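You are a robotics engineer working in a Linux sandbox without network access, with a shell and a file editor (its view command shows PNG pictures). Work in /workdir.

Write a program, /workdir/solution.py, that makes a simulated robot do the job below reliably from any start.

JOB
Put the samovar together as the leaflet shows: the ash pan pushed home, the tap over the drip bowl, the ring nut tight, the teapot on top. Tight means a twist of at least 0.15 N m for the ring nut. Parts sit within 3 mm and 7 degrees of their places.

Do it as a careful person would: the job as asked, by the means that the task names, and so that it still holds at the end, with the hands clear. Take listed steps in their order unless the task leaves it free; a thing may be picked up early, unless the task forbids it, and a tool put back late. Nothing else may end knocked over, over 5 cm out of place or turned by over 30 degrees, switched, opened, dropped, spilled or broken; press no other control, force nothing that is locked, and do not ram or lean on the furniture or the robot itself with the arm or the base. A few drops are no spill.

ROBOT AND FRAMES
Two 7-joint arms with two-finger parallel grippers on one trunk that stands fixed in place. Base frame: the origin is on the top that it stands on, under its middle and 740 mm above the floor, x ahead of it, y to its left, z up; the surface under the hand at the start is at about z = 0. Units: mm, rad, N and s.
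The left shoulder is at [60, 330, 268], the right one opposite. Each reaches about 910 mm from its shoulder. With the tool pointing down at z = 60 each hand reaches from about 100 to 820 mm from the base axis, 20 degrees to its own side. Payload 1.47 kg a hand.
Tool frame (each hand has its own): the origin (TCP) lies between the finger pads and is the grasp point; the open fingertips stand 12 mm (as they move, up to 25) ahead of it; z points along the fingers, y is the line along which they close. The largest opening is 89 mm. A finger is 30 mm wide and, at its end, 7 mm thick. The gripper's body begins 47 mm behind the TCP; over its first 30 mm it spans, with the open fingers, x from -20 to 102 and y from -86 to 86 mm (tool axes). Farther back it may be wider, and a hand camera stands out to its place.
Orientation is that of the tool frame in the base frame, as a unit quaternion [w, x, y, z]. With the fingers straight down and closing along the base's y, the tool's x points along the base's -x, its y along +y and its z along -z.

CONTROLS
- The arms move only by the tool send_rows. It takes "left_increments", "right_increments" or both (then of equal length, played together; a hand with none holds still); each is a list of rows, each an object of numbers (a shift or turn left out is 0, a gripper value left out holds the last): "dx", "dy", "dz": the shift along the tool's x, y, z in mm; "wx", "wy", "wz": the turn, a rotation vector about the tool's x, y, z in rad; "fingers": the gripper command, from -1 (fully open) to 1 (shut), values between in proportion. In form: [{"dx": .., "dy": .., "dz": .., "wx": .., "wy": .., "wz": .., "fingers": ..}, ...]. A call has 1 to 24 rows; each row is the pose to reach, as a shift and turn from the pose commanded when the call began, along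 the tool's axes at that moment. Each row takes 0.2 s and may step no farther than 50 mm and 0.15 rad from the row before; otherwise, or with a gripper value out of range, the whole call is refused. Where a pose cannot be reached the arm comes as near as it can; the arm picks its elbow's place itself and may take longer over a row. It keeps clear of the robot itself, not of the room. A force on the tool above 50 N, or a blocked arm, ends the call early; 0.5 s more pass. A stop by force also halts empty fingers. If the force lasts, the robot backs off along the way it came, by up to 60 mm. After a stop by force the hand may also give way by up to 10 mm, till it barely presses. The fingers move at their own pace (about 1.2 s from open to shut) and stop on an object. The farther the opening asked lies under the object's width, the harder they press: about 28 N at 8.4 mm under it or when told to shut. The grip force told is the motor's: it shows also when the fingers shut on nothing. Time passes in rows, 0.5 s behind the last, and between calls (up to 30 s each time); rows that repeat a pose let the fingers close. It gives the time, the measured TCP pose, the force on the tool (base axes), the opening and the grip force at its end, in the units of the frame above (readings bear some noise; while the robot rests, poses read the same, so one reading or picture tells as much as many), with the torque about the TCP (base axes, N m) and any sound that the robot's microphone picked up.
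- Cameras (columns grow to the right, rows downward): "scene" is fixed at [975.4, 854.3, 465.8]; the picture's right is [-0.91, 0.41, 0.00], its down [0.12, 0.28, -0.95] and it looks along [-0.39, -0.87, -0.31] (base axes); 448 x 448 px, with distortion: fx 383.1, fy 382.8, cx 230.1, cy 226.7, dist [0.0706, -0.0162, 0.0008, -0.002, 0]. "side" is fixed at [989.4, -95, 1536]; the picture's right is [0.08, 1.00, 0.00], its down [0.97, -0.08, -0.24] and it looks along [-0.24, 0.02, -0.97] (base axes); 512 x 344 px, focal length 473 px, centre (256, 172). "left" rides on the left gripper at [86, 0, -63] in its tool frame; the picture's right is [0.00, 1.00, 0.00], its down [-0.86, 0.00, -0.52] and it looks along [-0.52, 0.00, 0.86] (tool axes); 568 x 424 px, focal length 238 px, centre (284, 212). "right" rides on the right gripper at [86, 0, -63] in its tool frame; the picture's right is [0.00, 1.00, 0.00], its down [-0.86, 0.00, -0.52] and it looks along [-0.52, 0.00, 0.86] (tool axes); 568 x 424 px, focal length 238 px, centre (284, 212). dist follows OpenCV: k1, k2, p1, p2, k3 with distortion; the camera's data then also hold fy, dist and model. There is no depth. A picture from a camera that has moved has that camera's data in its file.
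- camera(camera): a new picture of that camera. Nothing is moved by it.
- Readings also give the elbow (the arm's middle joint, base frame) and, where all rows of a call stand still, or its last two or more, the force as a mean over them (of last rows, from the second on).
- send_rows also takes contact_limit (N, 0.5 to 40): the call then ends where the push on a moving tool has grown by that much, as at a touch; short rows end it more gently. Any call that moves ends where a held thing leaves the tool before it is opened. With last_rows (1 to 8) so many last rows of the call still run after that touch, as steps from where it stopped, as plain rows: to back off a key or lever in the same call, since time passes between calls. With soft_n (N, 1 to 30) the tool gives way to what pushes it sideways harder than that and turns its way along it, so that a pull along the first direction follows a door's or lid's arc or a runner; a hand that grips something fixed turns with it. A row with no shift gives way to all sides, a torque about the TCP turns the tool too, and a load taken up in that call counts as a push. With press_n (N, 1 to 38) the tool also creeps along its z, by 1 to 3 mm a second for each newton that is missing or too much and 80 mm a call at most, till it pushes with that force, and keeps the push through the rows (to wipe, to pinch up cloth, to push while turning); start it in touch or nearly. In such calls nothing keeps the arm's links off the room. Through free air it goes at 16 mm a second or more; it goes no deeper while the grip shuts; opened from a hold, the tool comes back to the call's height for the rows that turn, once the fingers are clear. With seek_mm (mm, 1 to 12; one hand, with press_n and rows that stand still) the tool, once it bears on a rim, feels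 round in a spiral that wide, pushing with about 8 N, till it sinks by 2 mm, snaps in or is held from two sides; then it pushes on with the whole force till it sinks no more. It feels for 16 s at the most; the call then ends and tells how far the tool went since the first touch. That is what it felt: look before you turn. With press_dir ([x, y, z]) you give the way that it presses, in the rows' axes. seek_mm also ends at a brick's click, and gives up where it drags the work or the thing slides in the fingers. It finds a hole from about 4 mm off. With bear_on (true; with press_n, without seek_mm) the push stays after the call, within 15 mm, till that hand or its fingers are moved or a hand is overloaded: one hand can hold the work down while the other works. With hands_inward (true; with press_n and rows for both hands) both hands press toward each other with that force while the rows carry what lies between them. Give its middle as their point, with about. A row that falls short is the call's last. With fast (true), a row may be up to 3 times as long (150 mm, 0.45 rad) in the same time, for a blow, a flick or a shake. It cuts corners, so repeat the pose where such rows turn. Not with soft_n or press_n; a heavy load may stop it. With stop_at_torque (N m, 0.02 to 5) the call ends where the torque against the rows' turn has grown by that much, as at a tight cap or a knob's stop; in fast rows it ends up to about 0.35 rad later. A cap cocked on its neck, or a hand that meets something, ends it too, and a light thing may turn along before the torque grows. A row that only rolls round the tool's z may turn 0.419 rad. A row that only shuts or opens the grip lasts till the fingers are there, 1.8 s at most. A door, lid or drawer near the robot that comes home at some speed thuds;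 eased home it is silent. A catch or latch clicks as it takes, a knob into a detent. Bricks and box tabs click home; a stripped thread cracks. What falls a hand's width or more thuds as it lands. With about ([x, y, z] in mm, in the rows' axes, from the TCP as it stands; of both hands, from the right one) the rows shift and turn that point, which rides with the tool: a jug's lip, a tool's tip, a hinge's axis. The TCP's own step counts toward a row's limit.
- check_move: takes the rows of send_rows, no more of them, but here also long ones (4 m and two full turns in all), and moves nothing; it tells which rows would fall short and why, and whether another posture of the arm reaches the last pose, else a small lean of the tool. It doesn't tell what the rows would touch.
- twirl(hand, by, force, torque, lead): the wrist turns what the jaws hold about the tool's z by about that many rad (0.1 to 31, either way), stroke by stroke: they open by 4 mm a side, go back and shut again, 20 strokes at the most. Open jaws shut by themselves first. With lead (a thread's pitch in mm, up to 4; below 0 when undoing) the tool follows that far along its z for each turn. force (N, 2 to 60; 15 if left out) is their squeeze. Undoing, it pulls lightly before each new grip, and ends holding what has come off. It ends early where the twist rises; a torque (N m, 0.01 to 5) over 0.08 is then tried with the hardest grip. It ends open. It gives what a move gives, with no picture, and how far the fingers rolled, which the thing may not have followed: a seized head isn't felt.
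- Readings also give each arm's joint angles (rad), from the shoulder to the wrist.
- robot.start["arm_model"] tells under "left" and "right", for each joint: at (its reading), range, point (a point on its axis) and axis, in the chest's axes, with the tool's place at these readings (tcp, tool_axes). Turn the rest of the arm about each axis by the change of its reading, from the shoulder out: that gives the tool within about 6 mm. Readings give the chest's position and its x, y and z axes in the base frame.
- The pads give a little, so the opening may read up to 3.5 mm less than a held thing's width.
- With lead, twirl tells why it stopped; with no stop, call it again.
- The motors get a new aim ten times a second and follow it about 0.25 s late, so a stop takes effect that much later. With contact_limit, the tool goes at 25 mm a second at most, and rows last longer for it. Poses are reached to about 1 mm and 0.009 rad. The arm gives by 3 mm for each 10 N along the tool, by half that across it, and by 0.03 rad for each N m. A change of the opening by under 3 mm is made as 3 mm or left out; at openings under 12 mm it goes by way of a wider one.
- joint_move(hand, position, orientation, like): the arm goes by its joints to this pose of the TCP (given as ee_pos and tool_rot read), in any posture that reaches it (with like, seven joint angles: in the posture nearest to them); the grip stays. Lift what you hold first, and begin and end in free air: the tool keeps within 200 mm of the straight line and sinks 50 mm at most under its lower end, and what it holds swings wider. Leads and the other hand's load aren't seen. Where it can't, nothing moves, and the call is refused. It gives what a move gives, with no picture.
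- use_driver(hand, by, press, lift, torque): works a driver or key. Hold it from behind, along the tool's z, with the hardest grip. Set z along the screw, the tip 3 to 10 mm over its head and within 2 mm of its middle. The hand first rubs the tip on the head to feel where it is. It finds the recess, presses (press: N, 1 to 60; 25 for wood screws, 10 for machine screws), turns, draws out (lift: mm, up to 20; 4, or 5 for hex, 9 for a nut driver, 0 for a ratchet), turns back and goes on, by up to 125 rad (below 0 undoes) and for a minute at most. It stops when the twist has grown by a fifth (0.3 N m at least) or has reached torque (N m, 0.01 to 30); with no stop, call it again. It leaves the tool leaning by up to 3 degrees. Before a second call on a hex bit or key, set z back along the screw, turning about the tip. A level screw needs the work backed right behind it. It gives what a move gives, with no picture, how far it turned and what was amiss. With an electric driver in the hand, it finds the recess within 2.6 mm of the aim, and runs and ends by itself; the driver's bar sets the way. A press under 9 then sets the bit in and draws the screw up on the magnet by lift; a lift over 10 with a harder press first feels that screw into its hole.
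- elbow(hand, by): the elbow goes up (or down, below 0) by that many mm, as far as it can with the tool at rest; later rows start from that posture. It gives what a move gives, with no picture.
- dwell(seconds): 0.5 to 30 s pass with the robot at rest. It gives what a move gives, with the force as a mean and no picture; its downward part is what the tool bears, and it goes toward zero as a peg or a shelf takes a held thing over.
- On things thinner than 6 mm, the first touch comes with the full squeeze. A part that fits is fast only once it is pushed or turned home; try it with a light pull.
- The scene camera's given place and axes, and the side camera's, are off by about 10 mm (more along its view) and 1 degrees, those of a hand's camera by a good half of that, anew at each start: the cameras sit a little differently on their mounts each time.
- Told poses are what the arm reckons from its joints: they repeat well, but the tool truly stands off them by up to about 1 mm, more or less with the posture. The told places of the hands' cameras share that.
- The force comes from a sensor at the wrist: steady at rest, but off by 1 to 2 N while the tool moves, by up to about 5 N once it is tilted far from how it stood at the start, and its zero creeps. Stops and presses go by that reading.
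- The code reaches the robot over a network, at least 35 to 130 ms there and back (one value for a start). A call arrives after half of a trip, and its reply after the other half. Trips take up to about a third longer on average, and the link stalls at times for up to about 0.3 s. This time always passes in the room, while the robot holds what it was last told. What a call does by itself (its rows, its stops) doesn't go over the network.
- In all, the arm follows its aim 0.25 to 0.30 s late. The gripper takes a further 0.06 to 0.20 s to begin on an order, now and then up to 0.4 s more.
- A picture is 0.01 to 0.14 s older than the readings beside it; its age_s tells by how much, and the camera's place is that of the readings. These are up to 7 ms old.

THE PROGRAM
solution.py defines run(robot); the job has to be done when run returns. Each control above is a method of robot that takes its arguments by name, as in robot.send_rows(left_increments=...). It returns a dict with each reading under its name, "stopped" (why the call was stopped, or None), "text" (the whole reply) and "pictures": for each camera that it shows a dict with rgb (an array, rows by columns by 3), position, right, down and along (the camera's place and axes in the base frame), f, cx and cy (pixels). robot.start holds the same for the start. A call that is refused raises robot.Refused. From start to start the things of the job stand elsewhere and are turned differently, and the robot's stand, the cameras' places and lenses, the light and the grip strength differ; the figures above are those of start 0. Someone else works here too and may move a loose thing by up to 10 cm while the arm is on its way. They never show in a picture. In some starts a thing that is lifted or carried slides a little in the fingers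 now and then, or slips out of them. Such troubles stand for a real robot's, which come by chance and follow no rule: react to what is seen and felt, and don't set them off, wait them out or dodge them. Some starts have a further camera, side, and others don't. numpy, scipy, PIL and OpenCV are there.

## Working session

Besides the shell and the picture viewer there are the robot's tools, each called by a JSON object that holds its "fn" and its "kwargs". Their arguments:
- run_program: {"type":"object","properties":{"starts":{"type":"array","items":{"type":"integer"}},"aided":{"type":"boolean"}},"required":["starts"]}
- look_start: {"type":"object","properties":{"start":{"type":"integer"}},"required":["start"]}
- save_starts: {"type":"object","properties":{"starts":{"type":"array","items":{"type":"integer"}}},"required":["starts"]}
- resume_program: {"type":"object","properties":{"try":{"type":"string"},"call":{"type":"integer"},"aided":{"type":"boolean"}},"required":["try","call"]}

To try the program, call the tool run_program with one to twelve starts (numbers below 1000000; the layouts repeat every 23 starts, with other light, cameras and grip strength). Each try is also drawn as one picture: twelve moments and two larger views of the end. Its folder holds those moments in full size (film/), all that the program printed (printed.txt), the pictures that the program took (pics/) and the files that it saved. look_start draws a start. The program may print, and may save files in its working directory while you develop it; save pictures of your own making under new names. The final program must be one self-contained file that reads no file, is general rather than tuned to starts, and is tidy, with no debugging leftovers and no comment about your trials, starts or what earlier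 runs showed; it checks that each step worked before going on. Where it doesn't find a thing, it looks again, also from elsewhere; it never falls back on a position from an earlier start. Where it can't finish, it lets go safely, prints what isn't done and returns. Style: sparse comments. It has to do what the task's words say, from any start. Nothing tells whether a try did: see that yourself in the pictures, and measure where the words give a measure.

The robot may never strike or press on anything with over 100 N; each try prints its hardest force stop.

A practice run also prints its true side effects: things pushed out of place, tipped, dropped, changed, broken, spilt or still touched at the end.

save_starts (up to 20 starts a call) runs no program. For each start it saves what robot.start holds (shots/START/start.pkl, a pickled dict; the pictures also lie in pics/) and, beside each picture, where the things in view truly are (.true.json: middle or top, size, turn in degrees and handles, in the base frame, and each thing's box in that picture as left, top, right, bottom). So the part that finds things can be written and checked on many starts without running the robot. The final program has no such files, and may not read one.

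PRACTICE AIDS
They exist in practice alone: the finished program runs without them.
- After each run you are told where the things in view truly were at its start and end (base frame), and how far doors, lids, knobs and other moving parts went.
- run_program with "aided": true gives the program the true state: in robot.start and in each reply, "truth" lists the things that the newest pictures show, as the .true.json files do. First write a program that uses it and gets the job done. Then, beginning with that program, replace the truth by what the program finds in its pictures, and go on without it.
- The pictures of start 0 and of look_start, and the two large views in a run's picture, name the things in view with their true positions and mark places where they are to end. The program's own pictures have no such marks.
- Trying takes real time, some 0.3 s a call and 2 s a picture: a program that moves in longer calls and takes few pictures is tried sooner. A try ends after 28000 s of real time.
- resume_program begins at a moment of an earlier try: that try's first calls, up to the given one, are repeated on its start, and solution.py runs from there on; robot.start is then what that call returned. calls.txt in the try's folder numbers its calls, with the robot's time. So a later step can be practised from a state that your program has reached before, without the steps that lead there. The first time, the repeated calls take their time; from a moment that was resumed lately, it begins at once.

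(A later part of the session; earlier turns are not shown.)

View /workdir/v/a.png

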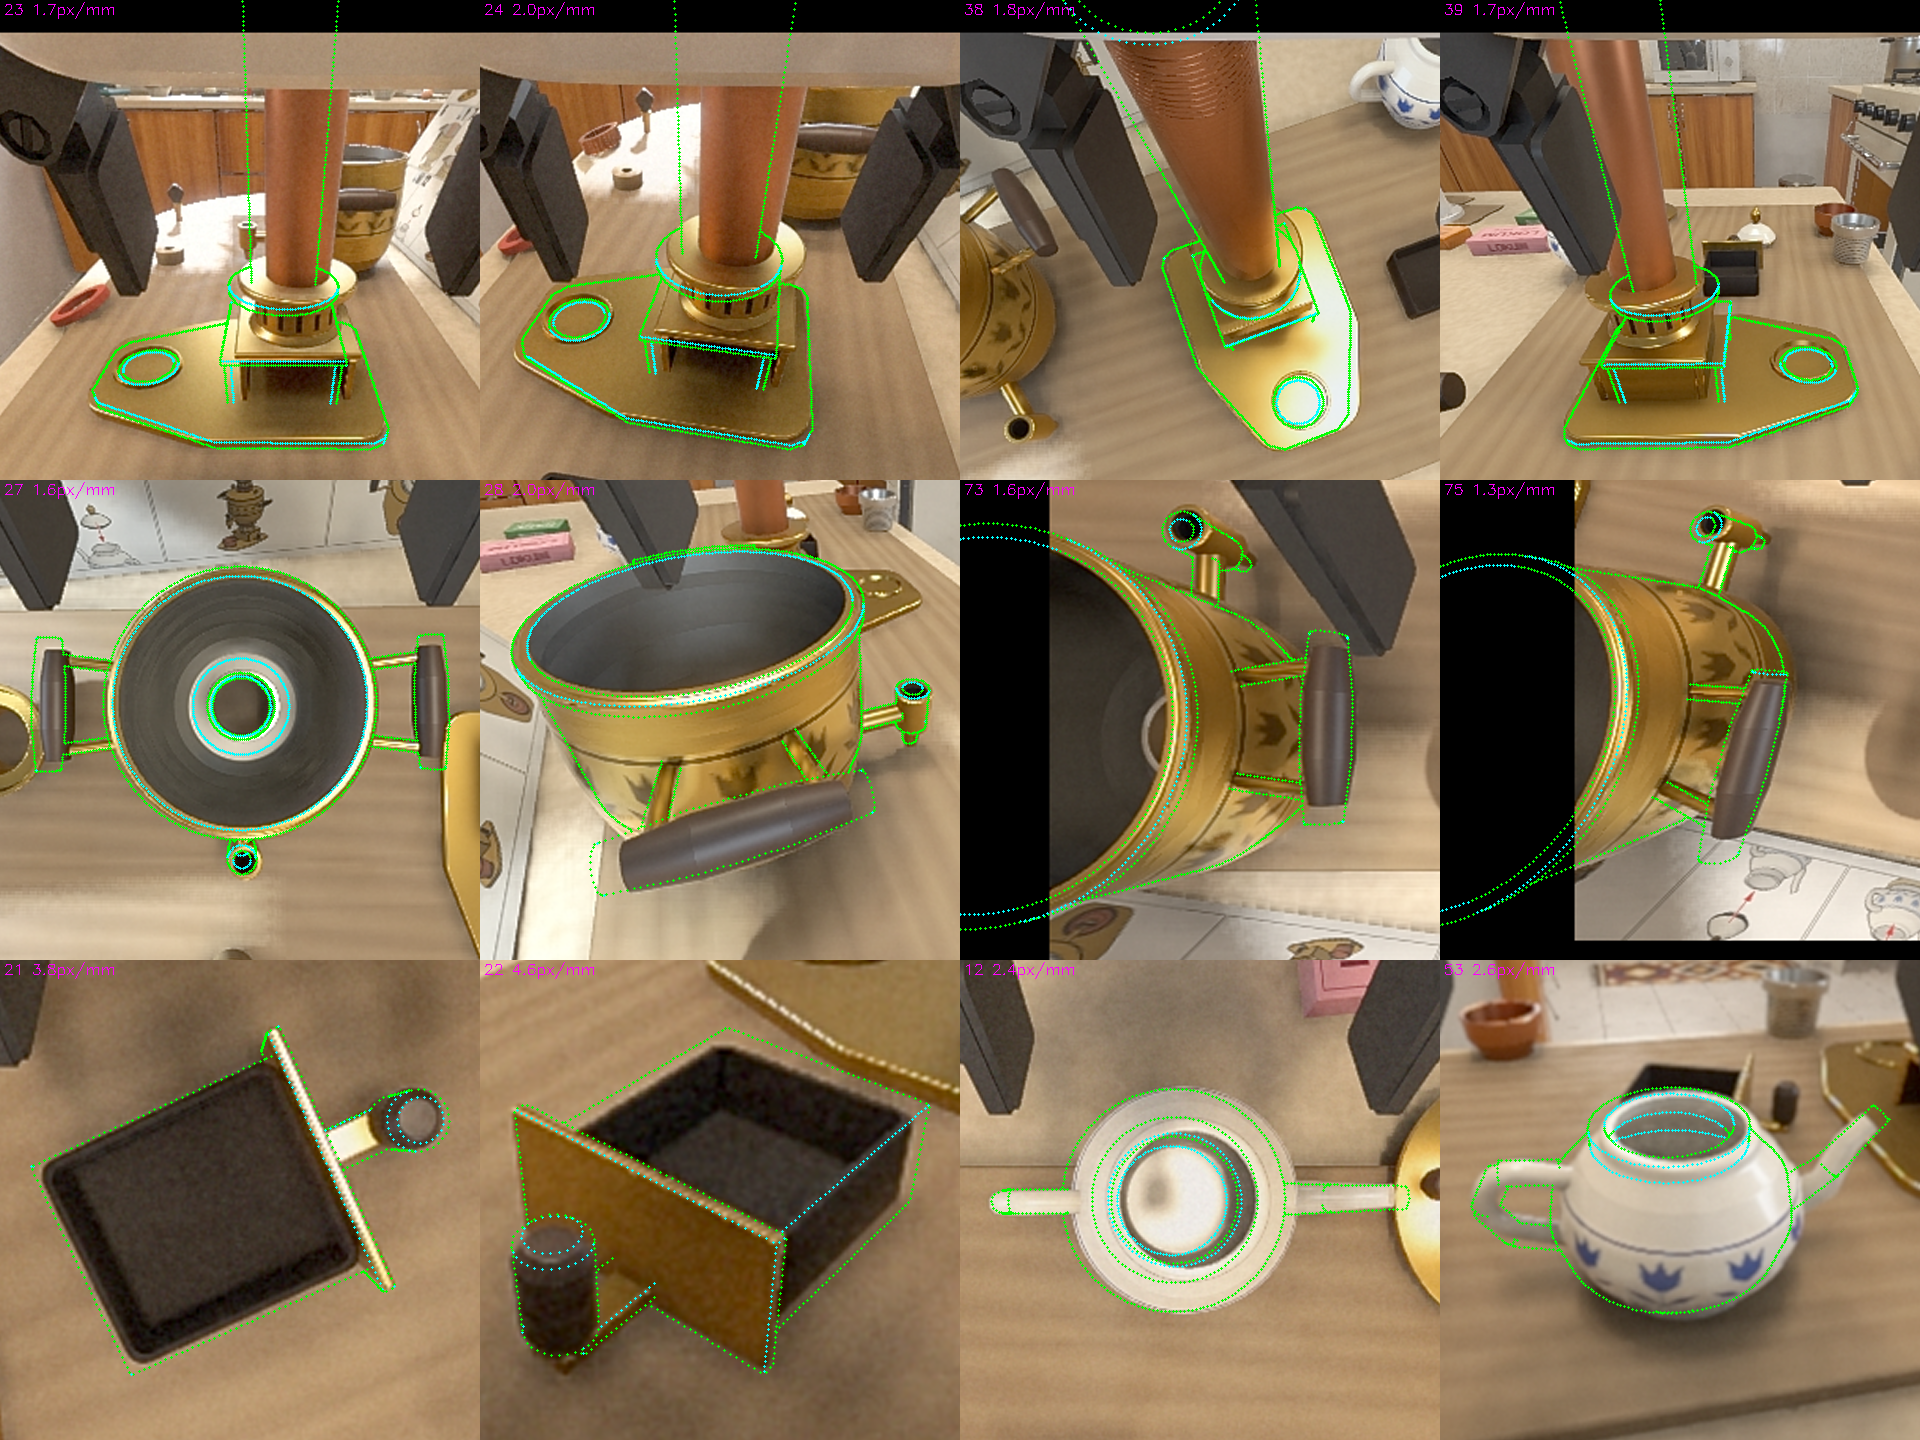

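```bash
cd /workdir && ls -la && cat src/a_kin.py && cat src/b_geo.py
```

```text
total 160
drwxr-xr-x 10 agent agent  4096 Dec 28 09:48 .
drwxr-xr-x 22 root  root   4096 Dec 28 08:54 ..
-rw-r--r--  1 agent agent  1983 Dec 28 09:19 ba2.py
-rw-r--r--  1 agent agent   933 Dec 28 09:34 ba_mounts.pkl
-rw-r--r--  1 agent agent  2601 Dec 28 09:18 ba_test.py
drwxr-xr-x  2 agent agent  4096 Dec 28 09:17 d4
drwxr-xr-x  2 agent agent  4096 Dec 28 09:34 d5
-rw-r--r--  1 agent agent  3128 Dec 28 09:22 dev.py
-rw-r--r--  1 agent agent  1645 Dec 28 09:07 e1.py
-rw-r--r--  1 agent agent  2274 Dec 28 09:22 e2.py
-rw-r--r--  1 agent agent  4788 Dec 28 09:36 fing.pkl
-rw-r--r--  1 agent agent  5257 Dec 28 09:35 fing_fit.py
-rw-r--r--  1 agent agent  1321 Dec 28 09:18 kin_test.py
-rw-r--r--  1 agent agent  2894 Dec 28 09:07 lib0.py
-rw-r--r--  1 agent agent  1851 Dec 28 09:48 meas.py
-rwxr-xr-x  1 agent agent    44 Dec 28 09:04 mk.sh
-rw-r--r--  1 agent agent   518 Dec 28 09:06 mont.py
drwxr-xr-x  2 agent agent  4096 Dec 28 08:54 pics
drwxr-xr-x  8 agent agent  4096 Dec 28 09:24 runs
-rw-r--r--  1 agent agent  5257 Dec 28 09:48 shapes0.py
drwxr-xr-x 25 agent agent  4096 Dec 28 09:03 shots
-rw-r--r--  1 agent agent 10132 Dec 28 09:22 solution.py
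drwxr-xr-x  2 agent agent  4096 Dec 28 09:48 src
drwxr-xr-x  3 agent agent  4096 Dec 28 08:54 start0
-rw-r--r--  1 agent agent  1882 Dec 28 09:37 t.py
-rw-r--r--  1 agent agent 33926 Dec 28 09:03 truth_all.txt
drwxr-xr-x  2 agent agent  4096 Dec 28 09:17 v
"""Assemble the samovar in the leaflet's order.

Parts are found by fitting their outlines to hand-camera pictures, grips and
paths are chosen with a model of the arms and the table, and each part is
lowered by feel and checked before the next one is taken.
"""
import cv2
import numpy as np
from scipy.optimize import least_squares
from scipy.spatial.transform import Rotation

HANDS = ('left', 'right')
UP = np.array([0., 0., 1.])
rad = np.radians
norm = np.linalg.norm


# ---------------------------------------------------------------- frames

def frame(p=(0, 0, 0), R=None):
    T = np.eye(4)
    T[:3, 3] = p
    if R is not None:
        T[:3, :3] = R
    return T


def turn(v):
    return Rotation.from_rotvec(v).as_matrix()


def turn_of(R):
    return Rotation.from_matrix(R).as_rotvec()


def about_z(a):
    return turn([0, 0, a])


def about_y(a):
    return turn([0, a, 0])


def inv(T):
    return frame(-T[:3, :3].T @ T[:3, 3], T[:3, :3].T)


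def apply(T, p):
    return np.asarray(p, float) @ T[:3, :3].T + T[:3, 3]


def shifted(T, d):
    T = np.array(T)
    T[..., :3, 3] += d
    return T


def unit(v):
    return v / np.maximum(norm(v, axis=-1, keepdims=True), 1e-9)


def wrap(a):
    return (a + np.pi) % (2 * np.pi) - np.pi


def yaw_of(T):
    return np.arctan2(T[1, 0] - T[0, 1], T[0, 0] + T[1, 1])


def tilt_of(T):
    return np.arccos(np.clip(T[2, 2], -1, 1))


def upright(p, yaw=0.):
    return frame(p, about_z(yaw))


def hand_axes(heading, pitch):
    """Tool axes with the camera toward `heading` and the fingers leaning that way by `pitch`."""
    return about_z(heading) @ about_y(-pitch) @ np.diag([1., -1., -1.])


def between(A, B, t):
    return frame(A[:3, 3] + t * (B[:3, 3] - A[:3, 3]), A[:3, :3] @ turn(t * turn_of(A[:3, :3].T @ B[:3, :3])))


# ---------------------------------------------------------------- arms

class Arm:
    """Batched kinematics of one arm."""

    def __init__(self, model, chest):
        self.limits = np.array(model['range'])
        self.origin = np.array(model['at'])
        self.axis = unit(np.array(model['axis']) @ chest[:3, :3].T)
        self.point = apply(chest, model['point'])
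        u, _, v = np.linalg.svd(np.array(model['tool_axes']).T)
        self.tool = chest @ frame(model['tcp'], u @ v)
        self.cross = np.array([np.cross(np.eye(3), a) for a in self.axis])
        self.shoulder = self.point[0]
        self.sense = np.sign(self.axis[0, 2])
        self.straight = self.links(np.zeros((1, 7)))[0]

    def links(self, q):
        d = q - self.origin
        M = np.zeros(d.shape + (4, 4))
        M[..., :3, :3] = (np.eye(3) + np.sin(d)[..., None, None] * self.cross
                          + (1 - np.cos(d))[..., None, None] * (self.cross @ self.cross))
        M[..., :3, 3] = self.point - np.einsum('njab,jb->nja', M[..., :3, :3], self.point)
        M[..., 3, 3] = 1
        for j in range(1, 7):
            M[:, j] = M[:, j - 1] @ M[:, j]
        return M

    def pose(self, q):
        return self.links(np.atleast_2d(q))[:, 6] @ self.tool

    def solve(self, T, seed=None):
        """Elbow-up joint angles for the poses T, and whether each pose is reached."""
        T = np.asarray(T).reshape(-1, 4, 4)
        if seed is None:
            w = T[:, :3, 3] - 247 * T[:, :3, 2] - self.shoulder
            q = np.tile([0., 0.2, 0., 1.6, 0., 1.2, 0.], (len(T), 1))
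            q[:, 0] = self.sense * np.arctan2(w[:, 1], w[:, 0])
            D = self.pose(q)[:, :3, :3].transpose(0, 2, 1) @ T[:, :3, :3]
            q[:, 6] = self.sense * np.arctan2(D[:, 1, 0] - D[:, 0, 1], D[:, 0, 0] + D[:, 1, 1])
        else:
            q = np.array(np.broadcast_to(seed, (len(T), 7)), float)
        ease = np.diag([0, 0, 2., 0, .25, 0, 0])
        for _ in range(22):
            M = self.links(q)
            now = M[:, 6] @ self.tool
            a = np.einsum('njab,jb->nja', M[..., :3, :3], self.axis)
            p = np.einsum('njab,jb->nja', M[..., :3, :3], self.point) + M[..., :3, 3]
            J = np.concatenate([np.cross(a, now[:, None, :3, 3] - p), 200 * a], 2)
            e = np.c_[T[:, :3, 3] - now[:, :3, 3], 200 * turn_of(T[:, :3, :3] @ now[:, :3, :3].transpose(0, 2, 1))]
            miss = norm(e, axis=1)
            H = J @ J.transpose(0, 2, 1) + ease + (.2 + 15 * miss)[:, None, None] * np.eye(7)
            step = np.linalg.solve(H, J @ e[..., None] - (q @ ease)[..., None])[..., 0]
            q += step / np.maximum(1, abs(step).max(1, keepdims=True) / .5)
            q[:, :6] = np.clip(q[:, :6], self.limits[:6, 0] + .05, self.limits[:6, 1] - .05)
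            q[:, 3] = np.maximum(q[:, 3], .5)
        q[:, 6] = wrap(q[:, 6])
        return q, (miss < 1) & (abs(q[:, 6]) < self.limits[6, 1] - .08)


# ---------------------------------------------------------------- solids

class Solid:
    """A counter-clockwise polygon, swept into a body by a subclass and set at `place` in its part."""

    def __init__(self, polygon, place=None, drawn=True):
        self.a = np.array(polygon, float)
        if np.sum(self.a[:, 0] * np.roll(self.a[:, 1], -1) - self.a[:, 1] * np.roll(self.a[:, 0], -1)) < 0:
            self.a = self.a[::-1]
        self.d = np.roll(self.a, -1, 0) - self.a
        self.length = norm(self.d, axis=1)
        self.normal = unit(self.d[:, ::-1] * [1, -1])
        self.before = np.roll(self.normal, 1, 0)
        self.sharp = (self.normal * self.before).sum(1) < .8
        self.place = np.eye(4) if place is None else place
        self.back = inv(self.place)
        self.drawn = drawn

    def flat_distance(self, p, sides=slice(None)):
        w = p[:, None] - self.a
        t = np.clip((w * self.d).sum(2) / self.length ** 2, 0, 1)
        gap = norm(w - t[..., None] * self.d, axis=2)[:, sides].min(1)
        crosses = (w[..., 1] >= 0) != (w[..., 1] >= self.d[:, 1])
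        left = (self.d[:, 0] * w[..., 1] - self.d[:, 1] * w[..., 0]) * self.d[:, 1] > 0
        return np.where((crosses & left).sum(1) % 2, -gap, gap)


def spread(length, step):
    n = max(1, int(round(length / step)))
    return (np.arange(n) + .5) / n


def ring_points(r, z, angle):
    return np.stack(np.broadcast_arrays(r * np.cos(angle), r * np.sin(angle), z), -1)


class Lathe(Solid):
    """The polygon (radius, height) turned about z."""

    def distance(self, p):
        off_axis = (self.a[:, 0] > 0) | (self.d[:, 0] != 0)
        return self.flat_distance(np.c_[np.hypot(p[:, 0], p[:, 1]) + 1e-6, p[:, 2]], off_axis)

    def hits(self, p, ray):
        dz = np.where(abs(self.d[:, 1]) < 1e-3, 1e-3, self.d[:, 1])
        k = self.d[:, 0] / dz
        r, dr = self.a[:, 0] + k * (p[:, 2:] - self.a[:, 1]), k * ray[:, 2:]
        a = (ray[:, :2] ** 2).sum(1)[:, None] - dr ** 2 + 1e-9
        b = (p[:, :2] * ray[:, :2]).sum(1)[:, None] - r * dr
        root = b * b - a * ((p[:, :2] ** 2).sum(1)[:, None] - r * r)
        hit = False
        for sign in (-1, 1):
            t = (-b + sign * np.sqrt(abs(root))) / a
            along = (p[:, 2:] + t * ray[:, 2:] - self.a[:, 1]) / dz
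            hit = hit | (root > 0) & (t > 0) & (t < 1) & (along >= 0) & (along <= 1)
        return hit.any(1)

    def outline(self, eye, step):
        """Points, tangents, outward normals and silhouette flags of the edges seen from the eye."""
        reach, toward = np.hypot(eye[0], eye[1]) + 1e-6, np.arctan2(eye[1], eye[0])
        for (r, z), d, n, m, sharp, size in zip(self.a, self.d, self.normal, self.before, self.sharp, self.length):
            if r > 0:
                angle = 2 * np.pi * spread(2 * np.pi * r, step)
                out = reach * np.cos(angle - toward) - r
                rim = (n[0] * out + n[1] * (eye[2] - z) > 0) != (m[0] * out + m[1] * (eye[2] - z) > 0)
                angle, rim = angle[rim | sharp], rim[rim | sharp]
                yield (ring_points(r, z, angle), ring_points(1, 0, angle + np.pi / 2),
                       ring_points(*unit(n + m), angle), rim)
            if n[0] > .05 and size > step / 2 and abs(cos := (r - n[1] * (eye[2] - z) / n[0]) / reach) < 1:
                t = spread(size, step)
                for angle in toward + np.arccos(cos) * np.array([[-1], [1]]) * np.ones(len(t)):
                    yield (ring_points(r + t * d[0], z + t * d[1], angle), ring_points(*d / size, angle),
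                           ring_points(*n, angle), t > 0)

    def surface(self, step):
        for (r, z), d, n, size in zip(self.a, self.d, self.normal, self.length):
            for t in spread(size, step) if r > 0 or d[0] else ():
                angle = 2 * np.pi * spread(2 * np.pi * (r + t * d[0]), step)
                yield ring_points(r + t * d[0], z + t * d[1], angle), ring_points(*n, angle)


class Prism(Solid):
    """The polygon (x, y) drawn up from z = low to z = high."""

    def __init__(self, polygon, low, high, place=None, drawn=True):
        super().__init__(polygon, place, drawn)
        self.low, self.high = low, high

    def distance(self, p):
        d = np.c_[self.flat_distance(p[:, :2]), np.maximum(self.low - p[:, 2], p[:, 2] - self.high)]
        return norm(np.maximum(d, 0), axis=1) + np.minimum(d.max(1), 0)

    def hits(self, p, ray):
        n = np.r_[np.c_[self.normal, 0 * self.length], [UP, -UP]]
        room = np.r_[(self.normal * self.a).sum(1), self.high, -self.low] - p @ n.T
        rate = ray @ n.T + 1e-9
        t = room / rate
        return np.where(rate < 0, t, 0).max(1) < np.minimum(np.where(rate > 0, t, 1).min(1), 1)

    def outline(self, eye, step):
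        for a, d, n, m, sharp, size in zip(self.a, self.d, self.normal, self.before, self.sharp, self.length):
            faces = n @ (eye[:2] - a) > 0
            t = spread(size, step)[:, None]
            for z, up in ((self.low, -1), (self.high, 1)) if size > step / 2 else ():
                yield (np.c_[a + t * d, z + 0 * t], np.r_[d / size, 0] + 0 * t, np.r_[n, up] * .7 + 0 * t,
                       np.full(len(t), faces != (up * (eye[2] - z) > 0)))
            rim = faces != (m @ (eye[:2] - a) > 0)
            if (sharp or rim) and self.high - self.low > step / 2:
                t = spread(self.high - self.low, step)[:, None]
                yield (np.c_[a + 0 * t, self.low + t * (self.high - self.low)], UP + 0 * t,
                       np.r_[unit(n + m), 0] + 0 * t, np.full(len(t), rim))

    def surface(self, step):
        for a, d, n, size in zip(self.a, self.d, self.normal, self.length):
            t = spread(size, step)[:, None]
            for z in self.low + (self.high - self.low) * spread(self.high - self.low, step):
                yield np.c_[a + t * d, z + 0 * t], np.r_[n, 0] + 0 * t
        low, span = self.a.min(0), np.ptp(self.a, axis=0)
        grid = np.stack(np.meshgrid(spread(span[0], step), spread(span[1], step)), -1).reshape(-1, 2) * span + low
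        grid = grid[self.flat_distance(grid) < 0]
        for z, up in ((self.low, -UP), (self.high, UP)):
            yield np.c_[grid, np.full(len(grid), z)], np.tile(up, (len(grid), 1))


def box(x0, x1, y0, y1, z0, z1, drawn=True):
    return Prism([(x0, y0), (x1, y0), (x1, y1), (x0, y1)], z0, z1, drawn=drawn)


def rod(a, b, r0, r1=None, drawn=True):
    """A round bar; only its long sides count as edges."""
    d = np.subtract(b, a, dtype=float)
    place = frame(a, Rotation.align_vectors([d], [UP])[0].as_matrix())
    bar = Lathe([(0, 0), (r0, 0), (r1 or r0, norm(d)), (0, norm(d))], place, drawn)
    bar.sharp[:] = False
    return bar


class Shape:
    """Solids in one frame, each with the name of its material."""

    def __init__(self, **by_material):
        self.solids = [s for group in by_material.values() for s in group]
        skin = [(apply(s.place, p), n @ s.place[:3, :3].T, np.full(len(p), name))
                for name, group in by_material.items() for s in group for p, n in s.surface(5)]
        self.skin, self.facing, self.material = map(np.concatenate, zip(*skin))
        self.centre = (self.skin.min(0) + self.skin.max(0)) / 2
        self.radius = norm(self.skin - self.centre, axis=1).max() + 3

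    def distance(self, p):
        return np.min([s.distance(apply(s.back, p)) for s in self.solids], 0)

    def hides(self, p, eye):
        hidden = np.zeros(len(p), bool)
        ray = eye - p
        t = np.clip(((self.centre - p) * ray).sum(1) / (ray * ray).sum(1), 0, 1)
        near = norm(p + t[:, None] * ray - self.centre, axis=1) < self.radius
        for s in self.solids if near.any() else ():
            q = apply(s.back, p[near])
            hidden[near] |= s.hits(q, apply(s.back, eye) - q)
        return hidden

    def outline(self, eye, step):
        """The edge points that the shape itself doesn't hide, with tangents and weights."""
        found = [(apply(s.place, p), t @ s.place[:3, :3].T, n @ s.place[:3, :3].T, rim)
                 for s in self.solids if s.drawn for p, t, n, rim in s.outline(apply(s.back, eye), step)]
        p, t, n, rim = map(np.concatenate, zip(*found))
        seen = ~self.hides(p + .4 * n, eye)
        return p[seen], t[seen], np.where(rim[seen], 1, .6)
```

```bash
cd /workdir && cat shapes0.py && cat meas.py && cat dev.py && cat mk.sh
```

```text
def hollow(*p): return Lathe(p)
def at(x,y,z=0): return frame([x,y,z])
SIDE=frame([0,0,0],np.array([[0,0,1],[1,0,0],[0,1,0.]]))
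D=dict(
 base=dict(tx0=-65,tx1=130,ty=70,tk=40,tn=32,th=5,bx=36,by=36,bz=38,rz=41,rx=38,ry=38,wi=32,cr=34,cz0=70,cz1=74,R=20,Ri=17.5,bs=97,br=21,bri=18,bh=8,nr=26,nz=48),
 pan=dict(w=29,y0=-33,h=28,wi=26,pw=34,ph=34,y1=33,pt=3,ky=58,kr=7.5,kz0=8,kz1=32,sw=6,sz0=4,sz1=8,fl=3),
 bowl=dict(rf=17,zf=4,r1=27,z1=17,R=29,ri=26,rb=17,zb=6,r2=25,z2=18),
 ring=dict(R=30,r=21.5),
 nut=dict(R=28,r=21),
 crown=dict(rb=25,z1=22,r2=36,z2=32,R=38,ri=35,r3=31,z3=32,r4=21.5,rh=21),
 infuser=dict(r0=19,r1=21,z1=36,R=27,ri=22,rb=18,zb=2),
 cap=dict(rs=19,z0=8,R=27,z1=10,r2=20,z2=17,r3=5,z3=23,rk=7,zk0=29,zk1=35,rn=4,zn=25),
 lid=dict(rs=59,z0=6,R=65,z1=8,r2=35,z2=17,r3=28,z3=22,rh=21.5,ky=52,kr=6.5,kz0=17,kz1=30),
 teapot=dict(rf=28,zf=4,r1=42,z1=16,R=46,z2=30,r3=43,z3=45,r4=31,z4=58,rn=28,zn=60,ri=22.5,sy=-80,sz=62,hy=68,hz0=22,hz1=50),
 tank=dict(rf=30,zf=4,r1=55,z1=25,r2=63,z2=50,rw=63,R=65,zr=114,ri=60.5,rh=21.5,rs=24,zs=14,ri0=35,zi0=4,hy=99,hz=100,hl=34,hr=8,hr0=6,ax=24,az=92,tx=97,tr=9,tri=5.5,tz0=25,tz1=50,pz=36,pr=5,nz=12,nr=4),
 key=dict(r0=4.5,r1=5.5,z1=24,rc=8,z2=27,t=4,w=12.5,zw=41,w0=5,wt=3))
def build(n,d):
    globals().update({'_'+k:v for k,v in d.items()}); g=type('G',(),d)
    if n=='base': return Shape(brass=[Prism([(g.tx0,-g.ty+12),(g.tx0+4,-g.ty+4),(g.tx0+12,-g.ty),(g.tk,-g.ty),(g.tx1-8,-g.tn-4),(g.tx1,-g.tn+8),(g.tx1,g.tn-8),(g.tx1-8,g.tn+4),(g.tk,g.ty),(g.tx0+12,g.ty),(g.tx0+4,g.ty-4),(g.tx0,g.ty-12)],0,g.th),
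        box(g.wi,g.bx,-g.by,g.by,g.th,g.bz),box(-g.bx,-g.wi,-g.by,g.by,g.th,g.bz),box(-g.wi,g.wi,-g.by,-g.by+3,g.th,g.bz,drawn=False),box(-g.rx,g.rx,-g.ry,g.ry,g.bz,g.rz),
        Lathe([(0,g.rz),(g.nr+4,g.rz),(g.nr,g.nz),(g.nr,g.cz0),(0,g.cz0)],drawn=False),Lathe([(0,g.cz0),(g.cr,g.cz0),(g.cr,g.cz1),(0,g.cz1)]),Lathe([(g.bri,g.th),(g.br,g.th),(g.br,g.bh),(g.bri,g.bh)],at(g.bs,0))],
        copper=[Lathe([(g.Ri,g.cz1),(g.R,g.cz1),(g.R,256),(g.Ri,256)])])
    if n=='pan': return Shape(black=[box(-g.w,g.w,g.y0,g.y1,0,g.h)],brass=[box(-g.pw,g.pw,g.y1,g.y1+g.pt,0,g.ph),box(-g.sw,g.sw,g.y1+g.pt,g.ky,g.sz0,g.sz1)],dark=[Lathe([(0,g.kz0),(g.kr,g.kz0),(g.kr,g.kz1-2),(g.kr-2,g.kz1),(0,g.kz1)],at(0,g.ky))])
    if n=='bowl': return Shape(copper=[Lathe([(0,0),(g.rf,0),(g.rf,g.zf),(g.r1,g.z1),(g.R,32),(g.ri,32),(g.r2,g.z2),(g.rb,g.zb),(0,g.zb)])])
    if n=='ring': return Shape(rubber=[Lathe([(g.r,0),(g.R,0),(g.R,8),(g.r,8)])])
    if n=='nut': return Shape(copper=[Lathe([(g.r,0),(g.R,0),(g.R,18),(g.r,18)])])
    if n=='crown': return Shape(brass=[Lathe([(g.rh,0),(g.rb,0),(g.rb,g.z1),(g.r2,g.z2),(g.R,40),(g.ri,40),(g.r3,g.z3),(g.r4,g.z3)])])
    if n=='infuser': return Shape(steel=[Lathe([(0,0),(g.r0,0),(g.r1,g.z1),(g.R,g.z1),(g.R,46),(g.ri,46),(g.rb,g.zb),(0,g.zb)])])
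    if n=='cap': return Shape(china=[Lathe([(0,0),(g.rs,0),(g.rs,g.z0),(g.R,g.z0),(g.R,g.z1),(g.r2,g.z2),(g.r3,g.z3),(0,g.z3)])],brass=[Lathe([(0,g.z3),(g.rn,g.z3),(g.rn,g.zn),(g.rk,g.zk0),(g.rk,g.zk1),(1.5,43),(0,43)])])
    if n=='lid': return Shape(brass=[Lathe([(g.rs-2,0),(g.rs,0),(g.rs,g.z0),(g.R,g.z0),(g.R,g.z1),(g.r2,g.z2),(g.r3,g.z3),(g.rh,g.z3),(g.rh,g.z3-4),(g.rs-2,g.z0)])],dark=[Lathe([(0,10),(3,10),(g.kr,g.kz0),(g.kr,g.kz1-1.5),(g.kr-1.5,g.kz1),(0,g.kz1)],at(0,s*g.ky)) for s in(-1,1)])
    if n=='teapot': return Shape(china=[Lathe([(0,0),(g.rf,0),(g.rf,g.zf),(g.r1,g.z1),(g.R,g.z2),(g.r3,g.z3),(g.r4,g.z4),(g.rn,g.zn),(g.rn,66),(g.ri,66),(g.ri,58),(40,40),(40,18),(26,5),(0,5)]),
        rod((0,-42,25),(0,-62,40),7,5.5),rod((0,-62,40),(0,g.sy,g.sz),5.5,4),rod((0,40,g.hz1),(0,g.hy-8,g.hz1+2),4.5),rod((0,g.hy-8,g.hz1+2),(0,g.hy,38),4.5),rod((0,g.hy,38),(0,g.hy-8,g.hz0+2),4.5),rod((0,g.hy-8,g.hz0+2),(0,42,g.hz0-3),4.5)])
    if n=='tank':
        H=[Lathe([(0,-g.hl),(g.hr0,-g.hl),(g.hr,-12),(g.hr,12),(g.hr0,g.hl),(0,g.hl)],at(0,s*g.hy,g.hz)@SIDE) for s in(-1,1)]
        return Shape(brass=[Lathe([(g.rh,0),(g.rf,0),(g.rf,g.zf),(g.r1,g.z1),(g.r2,g.z2),(g.rw,g.zr),(g.R,g.zr),(g.R,118),(g.ri,118),(g.ri,g.z2),(g.r1-2,g.z1+1),(g.ri0,g.zi0+5),(g.rs,g.zi0+5),(g.rs,g.zs),(g.rh,g.zs)]),
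          Lathe([(0,g.nz),(g.nr,g.nz),(g.nr+1,g.tz0-3),(g.tr,g.tz0),(g.tr,g.tz1),(g.tri,g.tz1),(g.tri,g.tz0),(0,g.tz0)],at(g.tx,0)),rod((58,0,g.pz),(g.tx-8,0,g.pz),g.pr)]+[rod((a*g.ax*.8,s*59,g.az),(a*g.ax,s*g.hy,g.hz),3) for a in(-1,1) for s in(-1,1)],dark=H)
    if n=='key': return Shape(brass=[Lathe([(0,0),(g.r0,0),(g.r1,g.z1),(g.rc,g.z1),(g.rc,g.z2),(0,g.z2)])],dark=[Prism([(-g.w0,g.z2),(g.w0,g.z2),(g.w,g.zw-1.5),(g.w,g.zw+1.5),(g.wt,52),(-g.wt,52),(-g.w,g.zw+1.5),(-g.w,g.zw-1.5)],-g.t,g.t,SIDE)])
NAMES=dict(base='samovar base',pan='ash pan',bowl='drip bowl',ring='sealing ring',tank='samovar tank',key='tap key',lid='tank lid',nut='ring nut',crown='samovar crown',teapot='small teapot',infuser='tea infuser',cap='teapot lid')
CEN=dict(base=(32.5,0,128),pan=(0,16.5,17),bowl=(0,0,16),ring=(0,0,4),tank=(23.5,0,59),key=(0,0,26),lid=(0,0,15),nut=(0,0,9),crown=(0,0,20),teapot=(0,-4,33),infuser=(0,0,23),cap=(0,0,21.5))
def truth_pose(n,t,tiltdir=0):
    R=turn(rad(t['tilt'])*np.array([-np.sin(tiltdir),np.cos(tiltdir),0]))@about_z(rad(t['yaw']-90))
    return frame(np.array(t['centre'])-R@CEN[n],R)
for f in('src/a_kin.py','src/b_geo.py','shapes0.py'): exec(open(f).read())
import pickle,sys,json,os
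np.set_printoptions(precision=2,suppress=True,linewidth=170)
if os.path.exists('dims.json'):
    for k,v in json.load(open('dims.json')).items(): D[k].update(v)
S,X=pickle.load(open('fing.pkl','rb'))
F=237.5;C=np.array([283.5,211.5])
def cam(p,x):
    u,_,v=np.linalg.svd(np.c_[p['right'],p['down'],p['along']]); return frame(p['position'],u@v)@frame(x[:3],turn(x[3:6]/100))
def load(run,s):
    L=pickle.load(open(f'runs/{run}/log.pkl','rb'))
    return [(l['pic']['rgb'],cam(l['pic'],X[s,l['hand']]),{t['name']:t for t in l['truth']}) if l['hand'] in HANDS else None for l in L]
V=load('005_start0',0)+load('004_start17',17)
def proj(T,P):
    c=apply(inv(T),P); return c[:,:2]/c[:,2:]*F+C
def draw(sh,T,i,size=480):
    rgb,Tc,_=V[i]; p,t,w=sh.outline(apply(inv(T),Tc[:3,3]),1.5); u=proj(Tc,apply(T,p)); lo,hi=np.maximum(u.min(0),0),np.minimum(u.max(0),[568,424]); c=(lo+hi)/2; k=size/((hi-lo).max()*1.15)
    im=cv2.warpAffine((255*(rgb/255)**.7).astype(np.uint8),np.array([[-k,0,size/2+k*c[0]],[0,-k,size/2+k*c[1]]]),(size,size),flags=cv2.INTER_CUBIC)
    for a,b in zip(size/2-k*(u-c),w): cv2.circle(im,(int(a[0]+.5),int(a[1]+.5)),1,(0,255,0) if b==1 else (0,255,255),-1)
    cv2.putText(im,f'{i} {k*F/norm(Tc[:3,3]-apply(T,sh.centre)):.1f}px/mm',(3,14),0,.5,(255,0,255)); return im
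def sheet(ims,cols=4,fn='v/a.png'):
    ims=ims+[ims[0]*0]*(-len(ims)%cols); cv2.imwrite(fn,np.vstack([np.hstack(ims[i:i+cols]) for i in range(0,len(ims),cols)])[...,::-1])
def show(*spec):
    ims=[]
    for n,ids in spec:
        sh=build(n,D[n])
        for i in ids: ims.append(draw(sh,truth_pose(n,V[i][2][NAMES[n]]),i))
    sheet(ims)
if __name__=='__main__': show(('base',(23,24,38,39)),('tank',(27,28,46+27,46+29)),('pan',(21,22)),('teapot',(12,46+7)))
import pickle,time
np.set_printoptions(precision=2,suppress=True,linewidth=170)
CAMP=np.array([86.4,0,-63.1]); CAMR=np.array([[0,-0.8557,-0.5175],[1,0,0],[0,-0.5175,0.8557]])
def q2R(q): return Rotation.from_quat([q[1],q[2],q[3],q[0]]).as_matrix()
def R2q(R):
    q=Rotation.from_matrix(R).as_quat(); return [float(q[3]),float(q[0]),float(q[1]),float(q[2])]
LOG=[]
class Dev:
    def __init__(s,robot):
        s.r=robot; s.last=robot.start
        s.arm={h:Arm(robot.start['arm_model'][h],frame(robot.start['chest position'])) for h in HANDS}
        s.cmd={h:s.pose(h) for h in HANDS}; s.T={t['name']:t for t in robot.start.get('truth',[])}
    def pose(s,h): return frame(s.last[h+'_ee_pos'],q2R(s.last[h+'_tool_rot']))
    def q(s,h): return np.array(s.last[h+'_joint angles'])
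    def take(s,r):
        s.last=r
        for t in r.get('truth') or []: s.T[t['name']]=t
        return r
    def jm(s,h,T,verbose=False):
        q,ok=s.arm[h].solve(T)
        if not ok[0]: print('no ik',T[:3,3],q[0]); return False
        t0=s.last['time_s'];r0=time.time();q0=s.q(h)
        try: s.take(s.r.joint_move(hand=h,position=[float(x) for x in T[:3,3]],orientation=R2q(T[:3,:3]),like=[float(x) for x in q[0]]))
        except s.r.Refused as e: print('refused',e); return False
        s.cmd[h]=T
        if verbose or s.last['stopped']: print('jm',h,'dq',abs(q[0]-q0).max().round(2),'t',round(s.last['time_s']-t0,1),'real',round(time.time()-r0,1),'qerr',s.q(h)-q[0],'perr',s.pose(h)[:3,3]-T[:3,3],s.last['stopped'])
        return True
    def move(s,h,T,fingers=None,step=40,**kw):
        T0=s.cmd[h]; n=max(1,int(np.ceil(max(norm(T[:3,3]-T0[:3,3])/step,norm(turn_of(T0[:3,:3].T@T[:3,:3]))/.13))));k=0
        while k<n:
            m=min(24,n-k);rows=[]
            for i in range(1,m+1):
                Ti=between(T0,T,(k+i)/n);D=inv(s.cmd[h])@Ti
                row=dict(zip(('dx','dy','dz','wx','wy','wz'),map(float,(*D[:3,3],*turn_of(D[:3,:3])))))
                if fingers is not None: row['fingers']=fingers
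                rows.append(row)
            s.take(s.r.send_rows(**{h+'_increments':rows},**kw)); s.cmd[h]=Ti;k+=m
            if s.last['stopped']: print('STOP',s.last['stopped']); s.cmd[h]=s.pose(h); break
        return s.last
    def grip(s,h,w):
        s.take(s.r.send_rows(**{h+'_increments':[dict(fingers=float(np.clip(1-2*w/88.7,-1,1)))]}))
    def snap(s,h,tag):
        r=s.r.camera(camera=h)
        for t in r.get('truth') or []: s.T[t['name']]=t
        LOG.append(dict(tag=tag,hand=h,pic=dict(r['pictures'][h]),last={k:v for k,v in s.last.items() if k not in('pictures','truth')},truth=r.get('truth')))
        pickle.dump(LOG,open('log.pkl','wb'))
    def hop(s,h,T,z=330,verbose=False):
        if not s.arm[h].solve(T)[1][0]: print('skip',T[:3,3]); return False
        C=s.cmd[h]
        if C[2,3]<z: s.jm(h,shifted(C,[0,0,z-C[2,3]]),verbose)
        if T[2,3]<z: s.jm(h,shifted(T,[0,0,z-T[2,3]]),verbose)
        return s.jm(h,T,verbose)
def look(target,dist,heading,pitch):
    R=hand_axes(rad(heading),rad(pitch)); c=np.array(target,float)-dist*(R@CAMR[:,2])
    return frame(c-R@CAMP,R)
#!/bin/bash
cat "$@" > /workdir/solution.py
```

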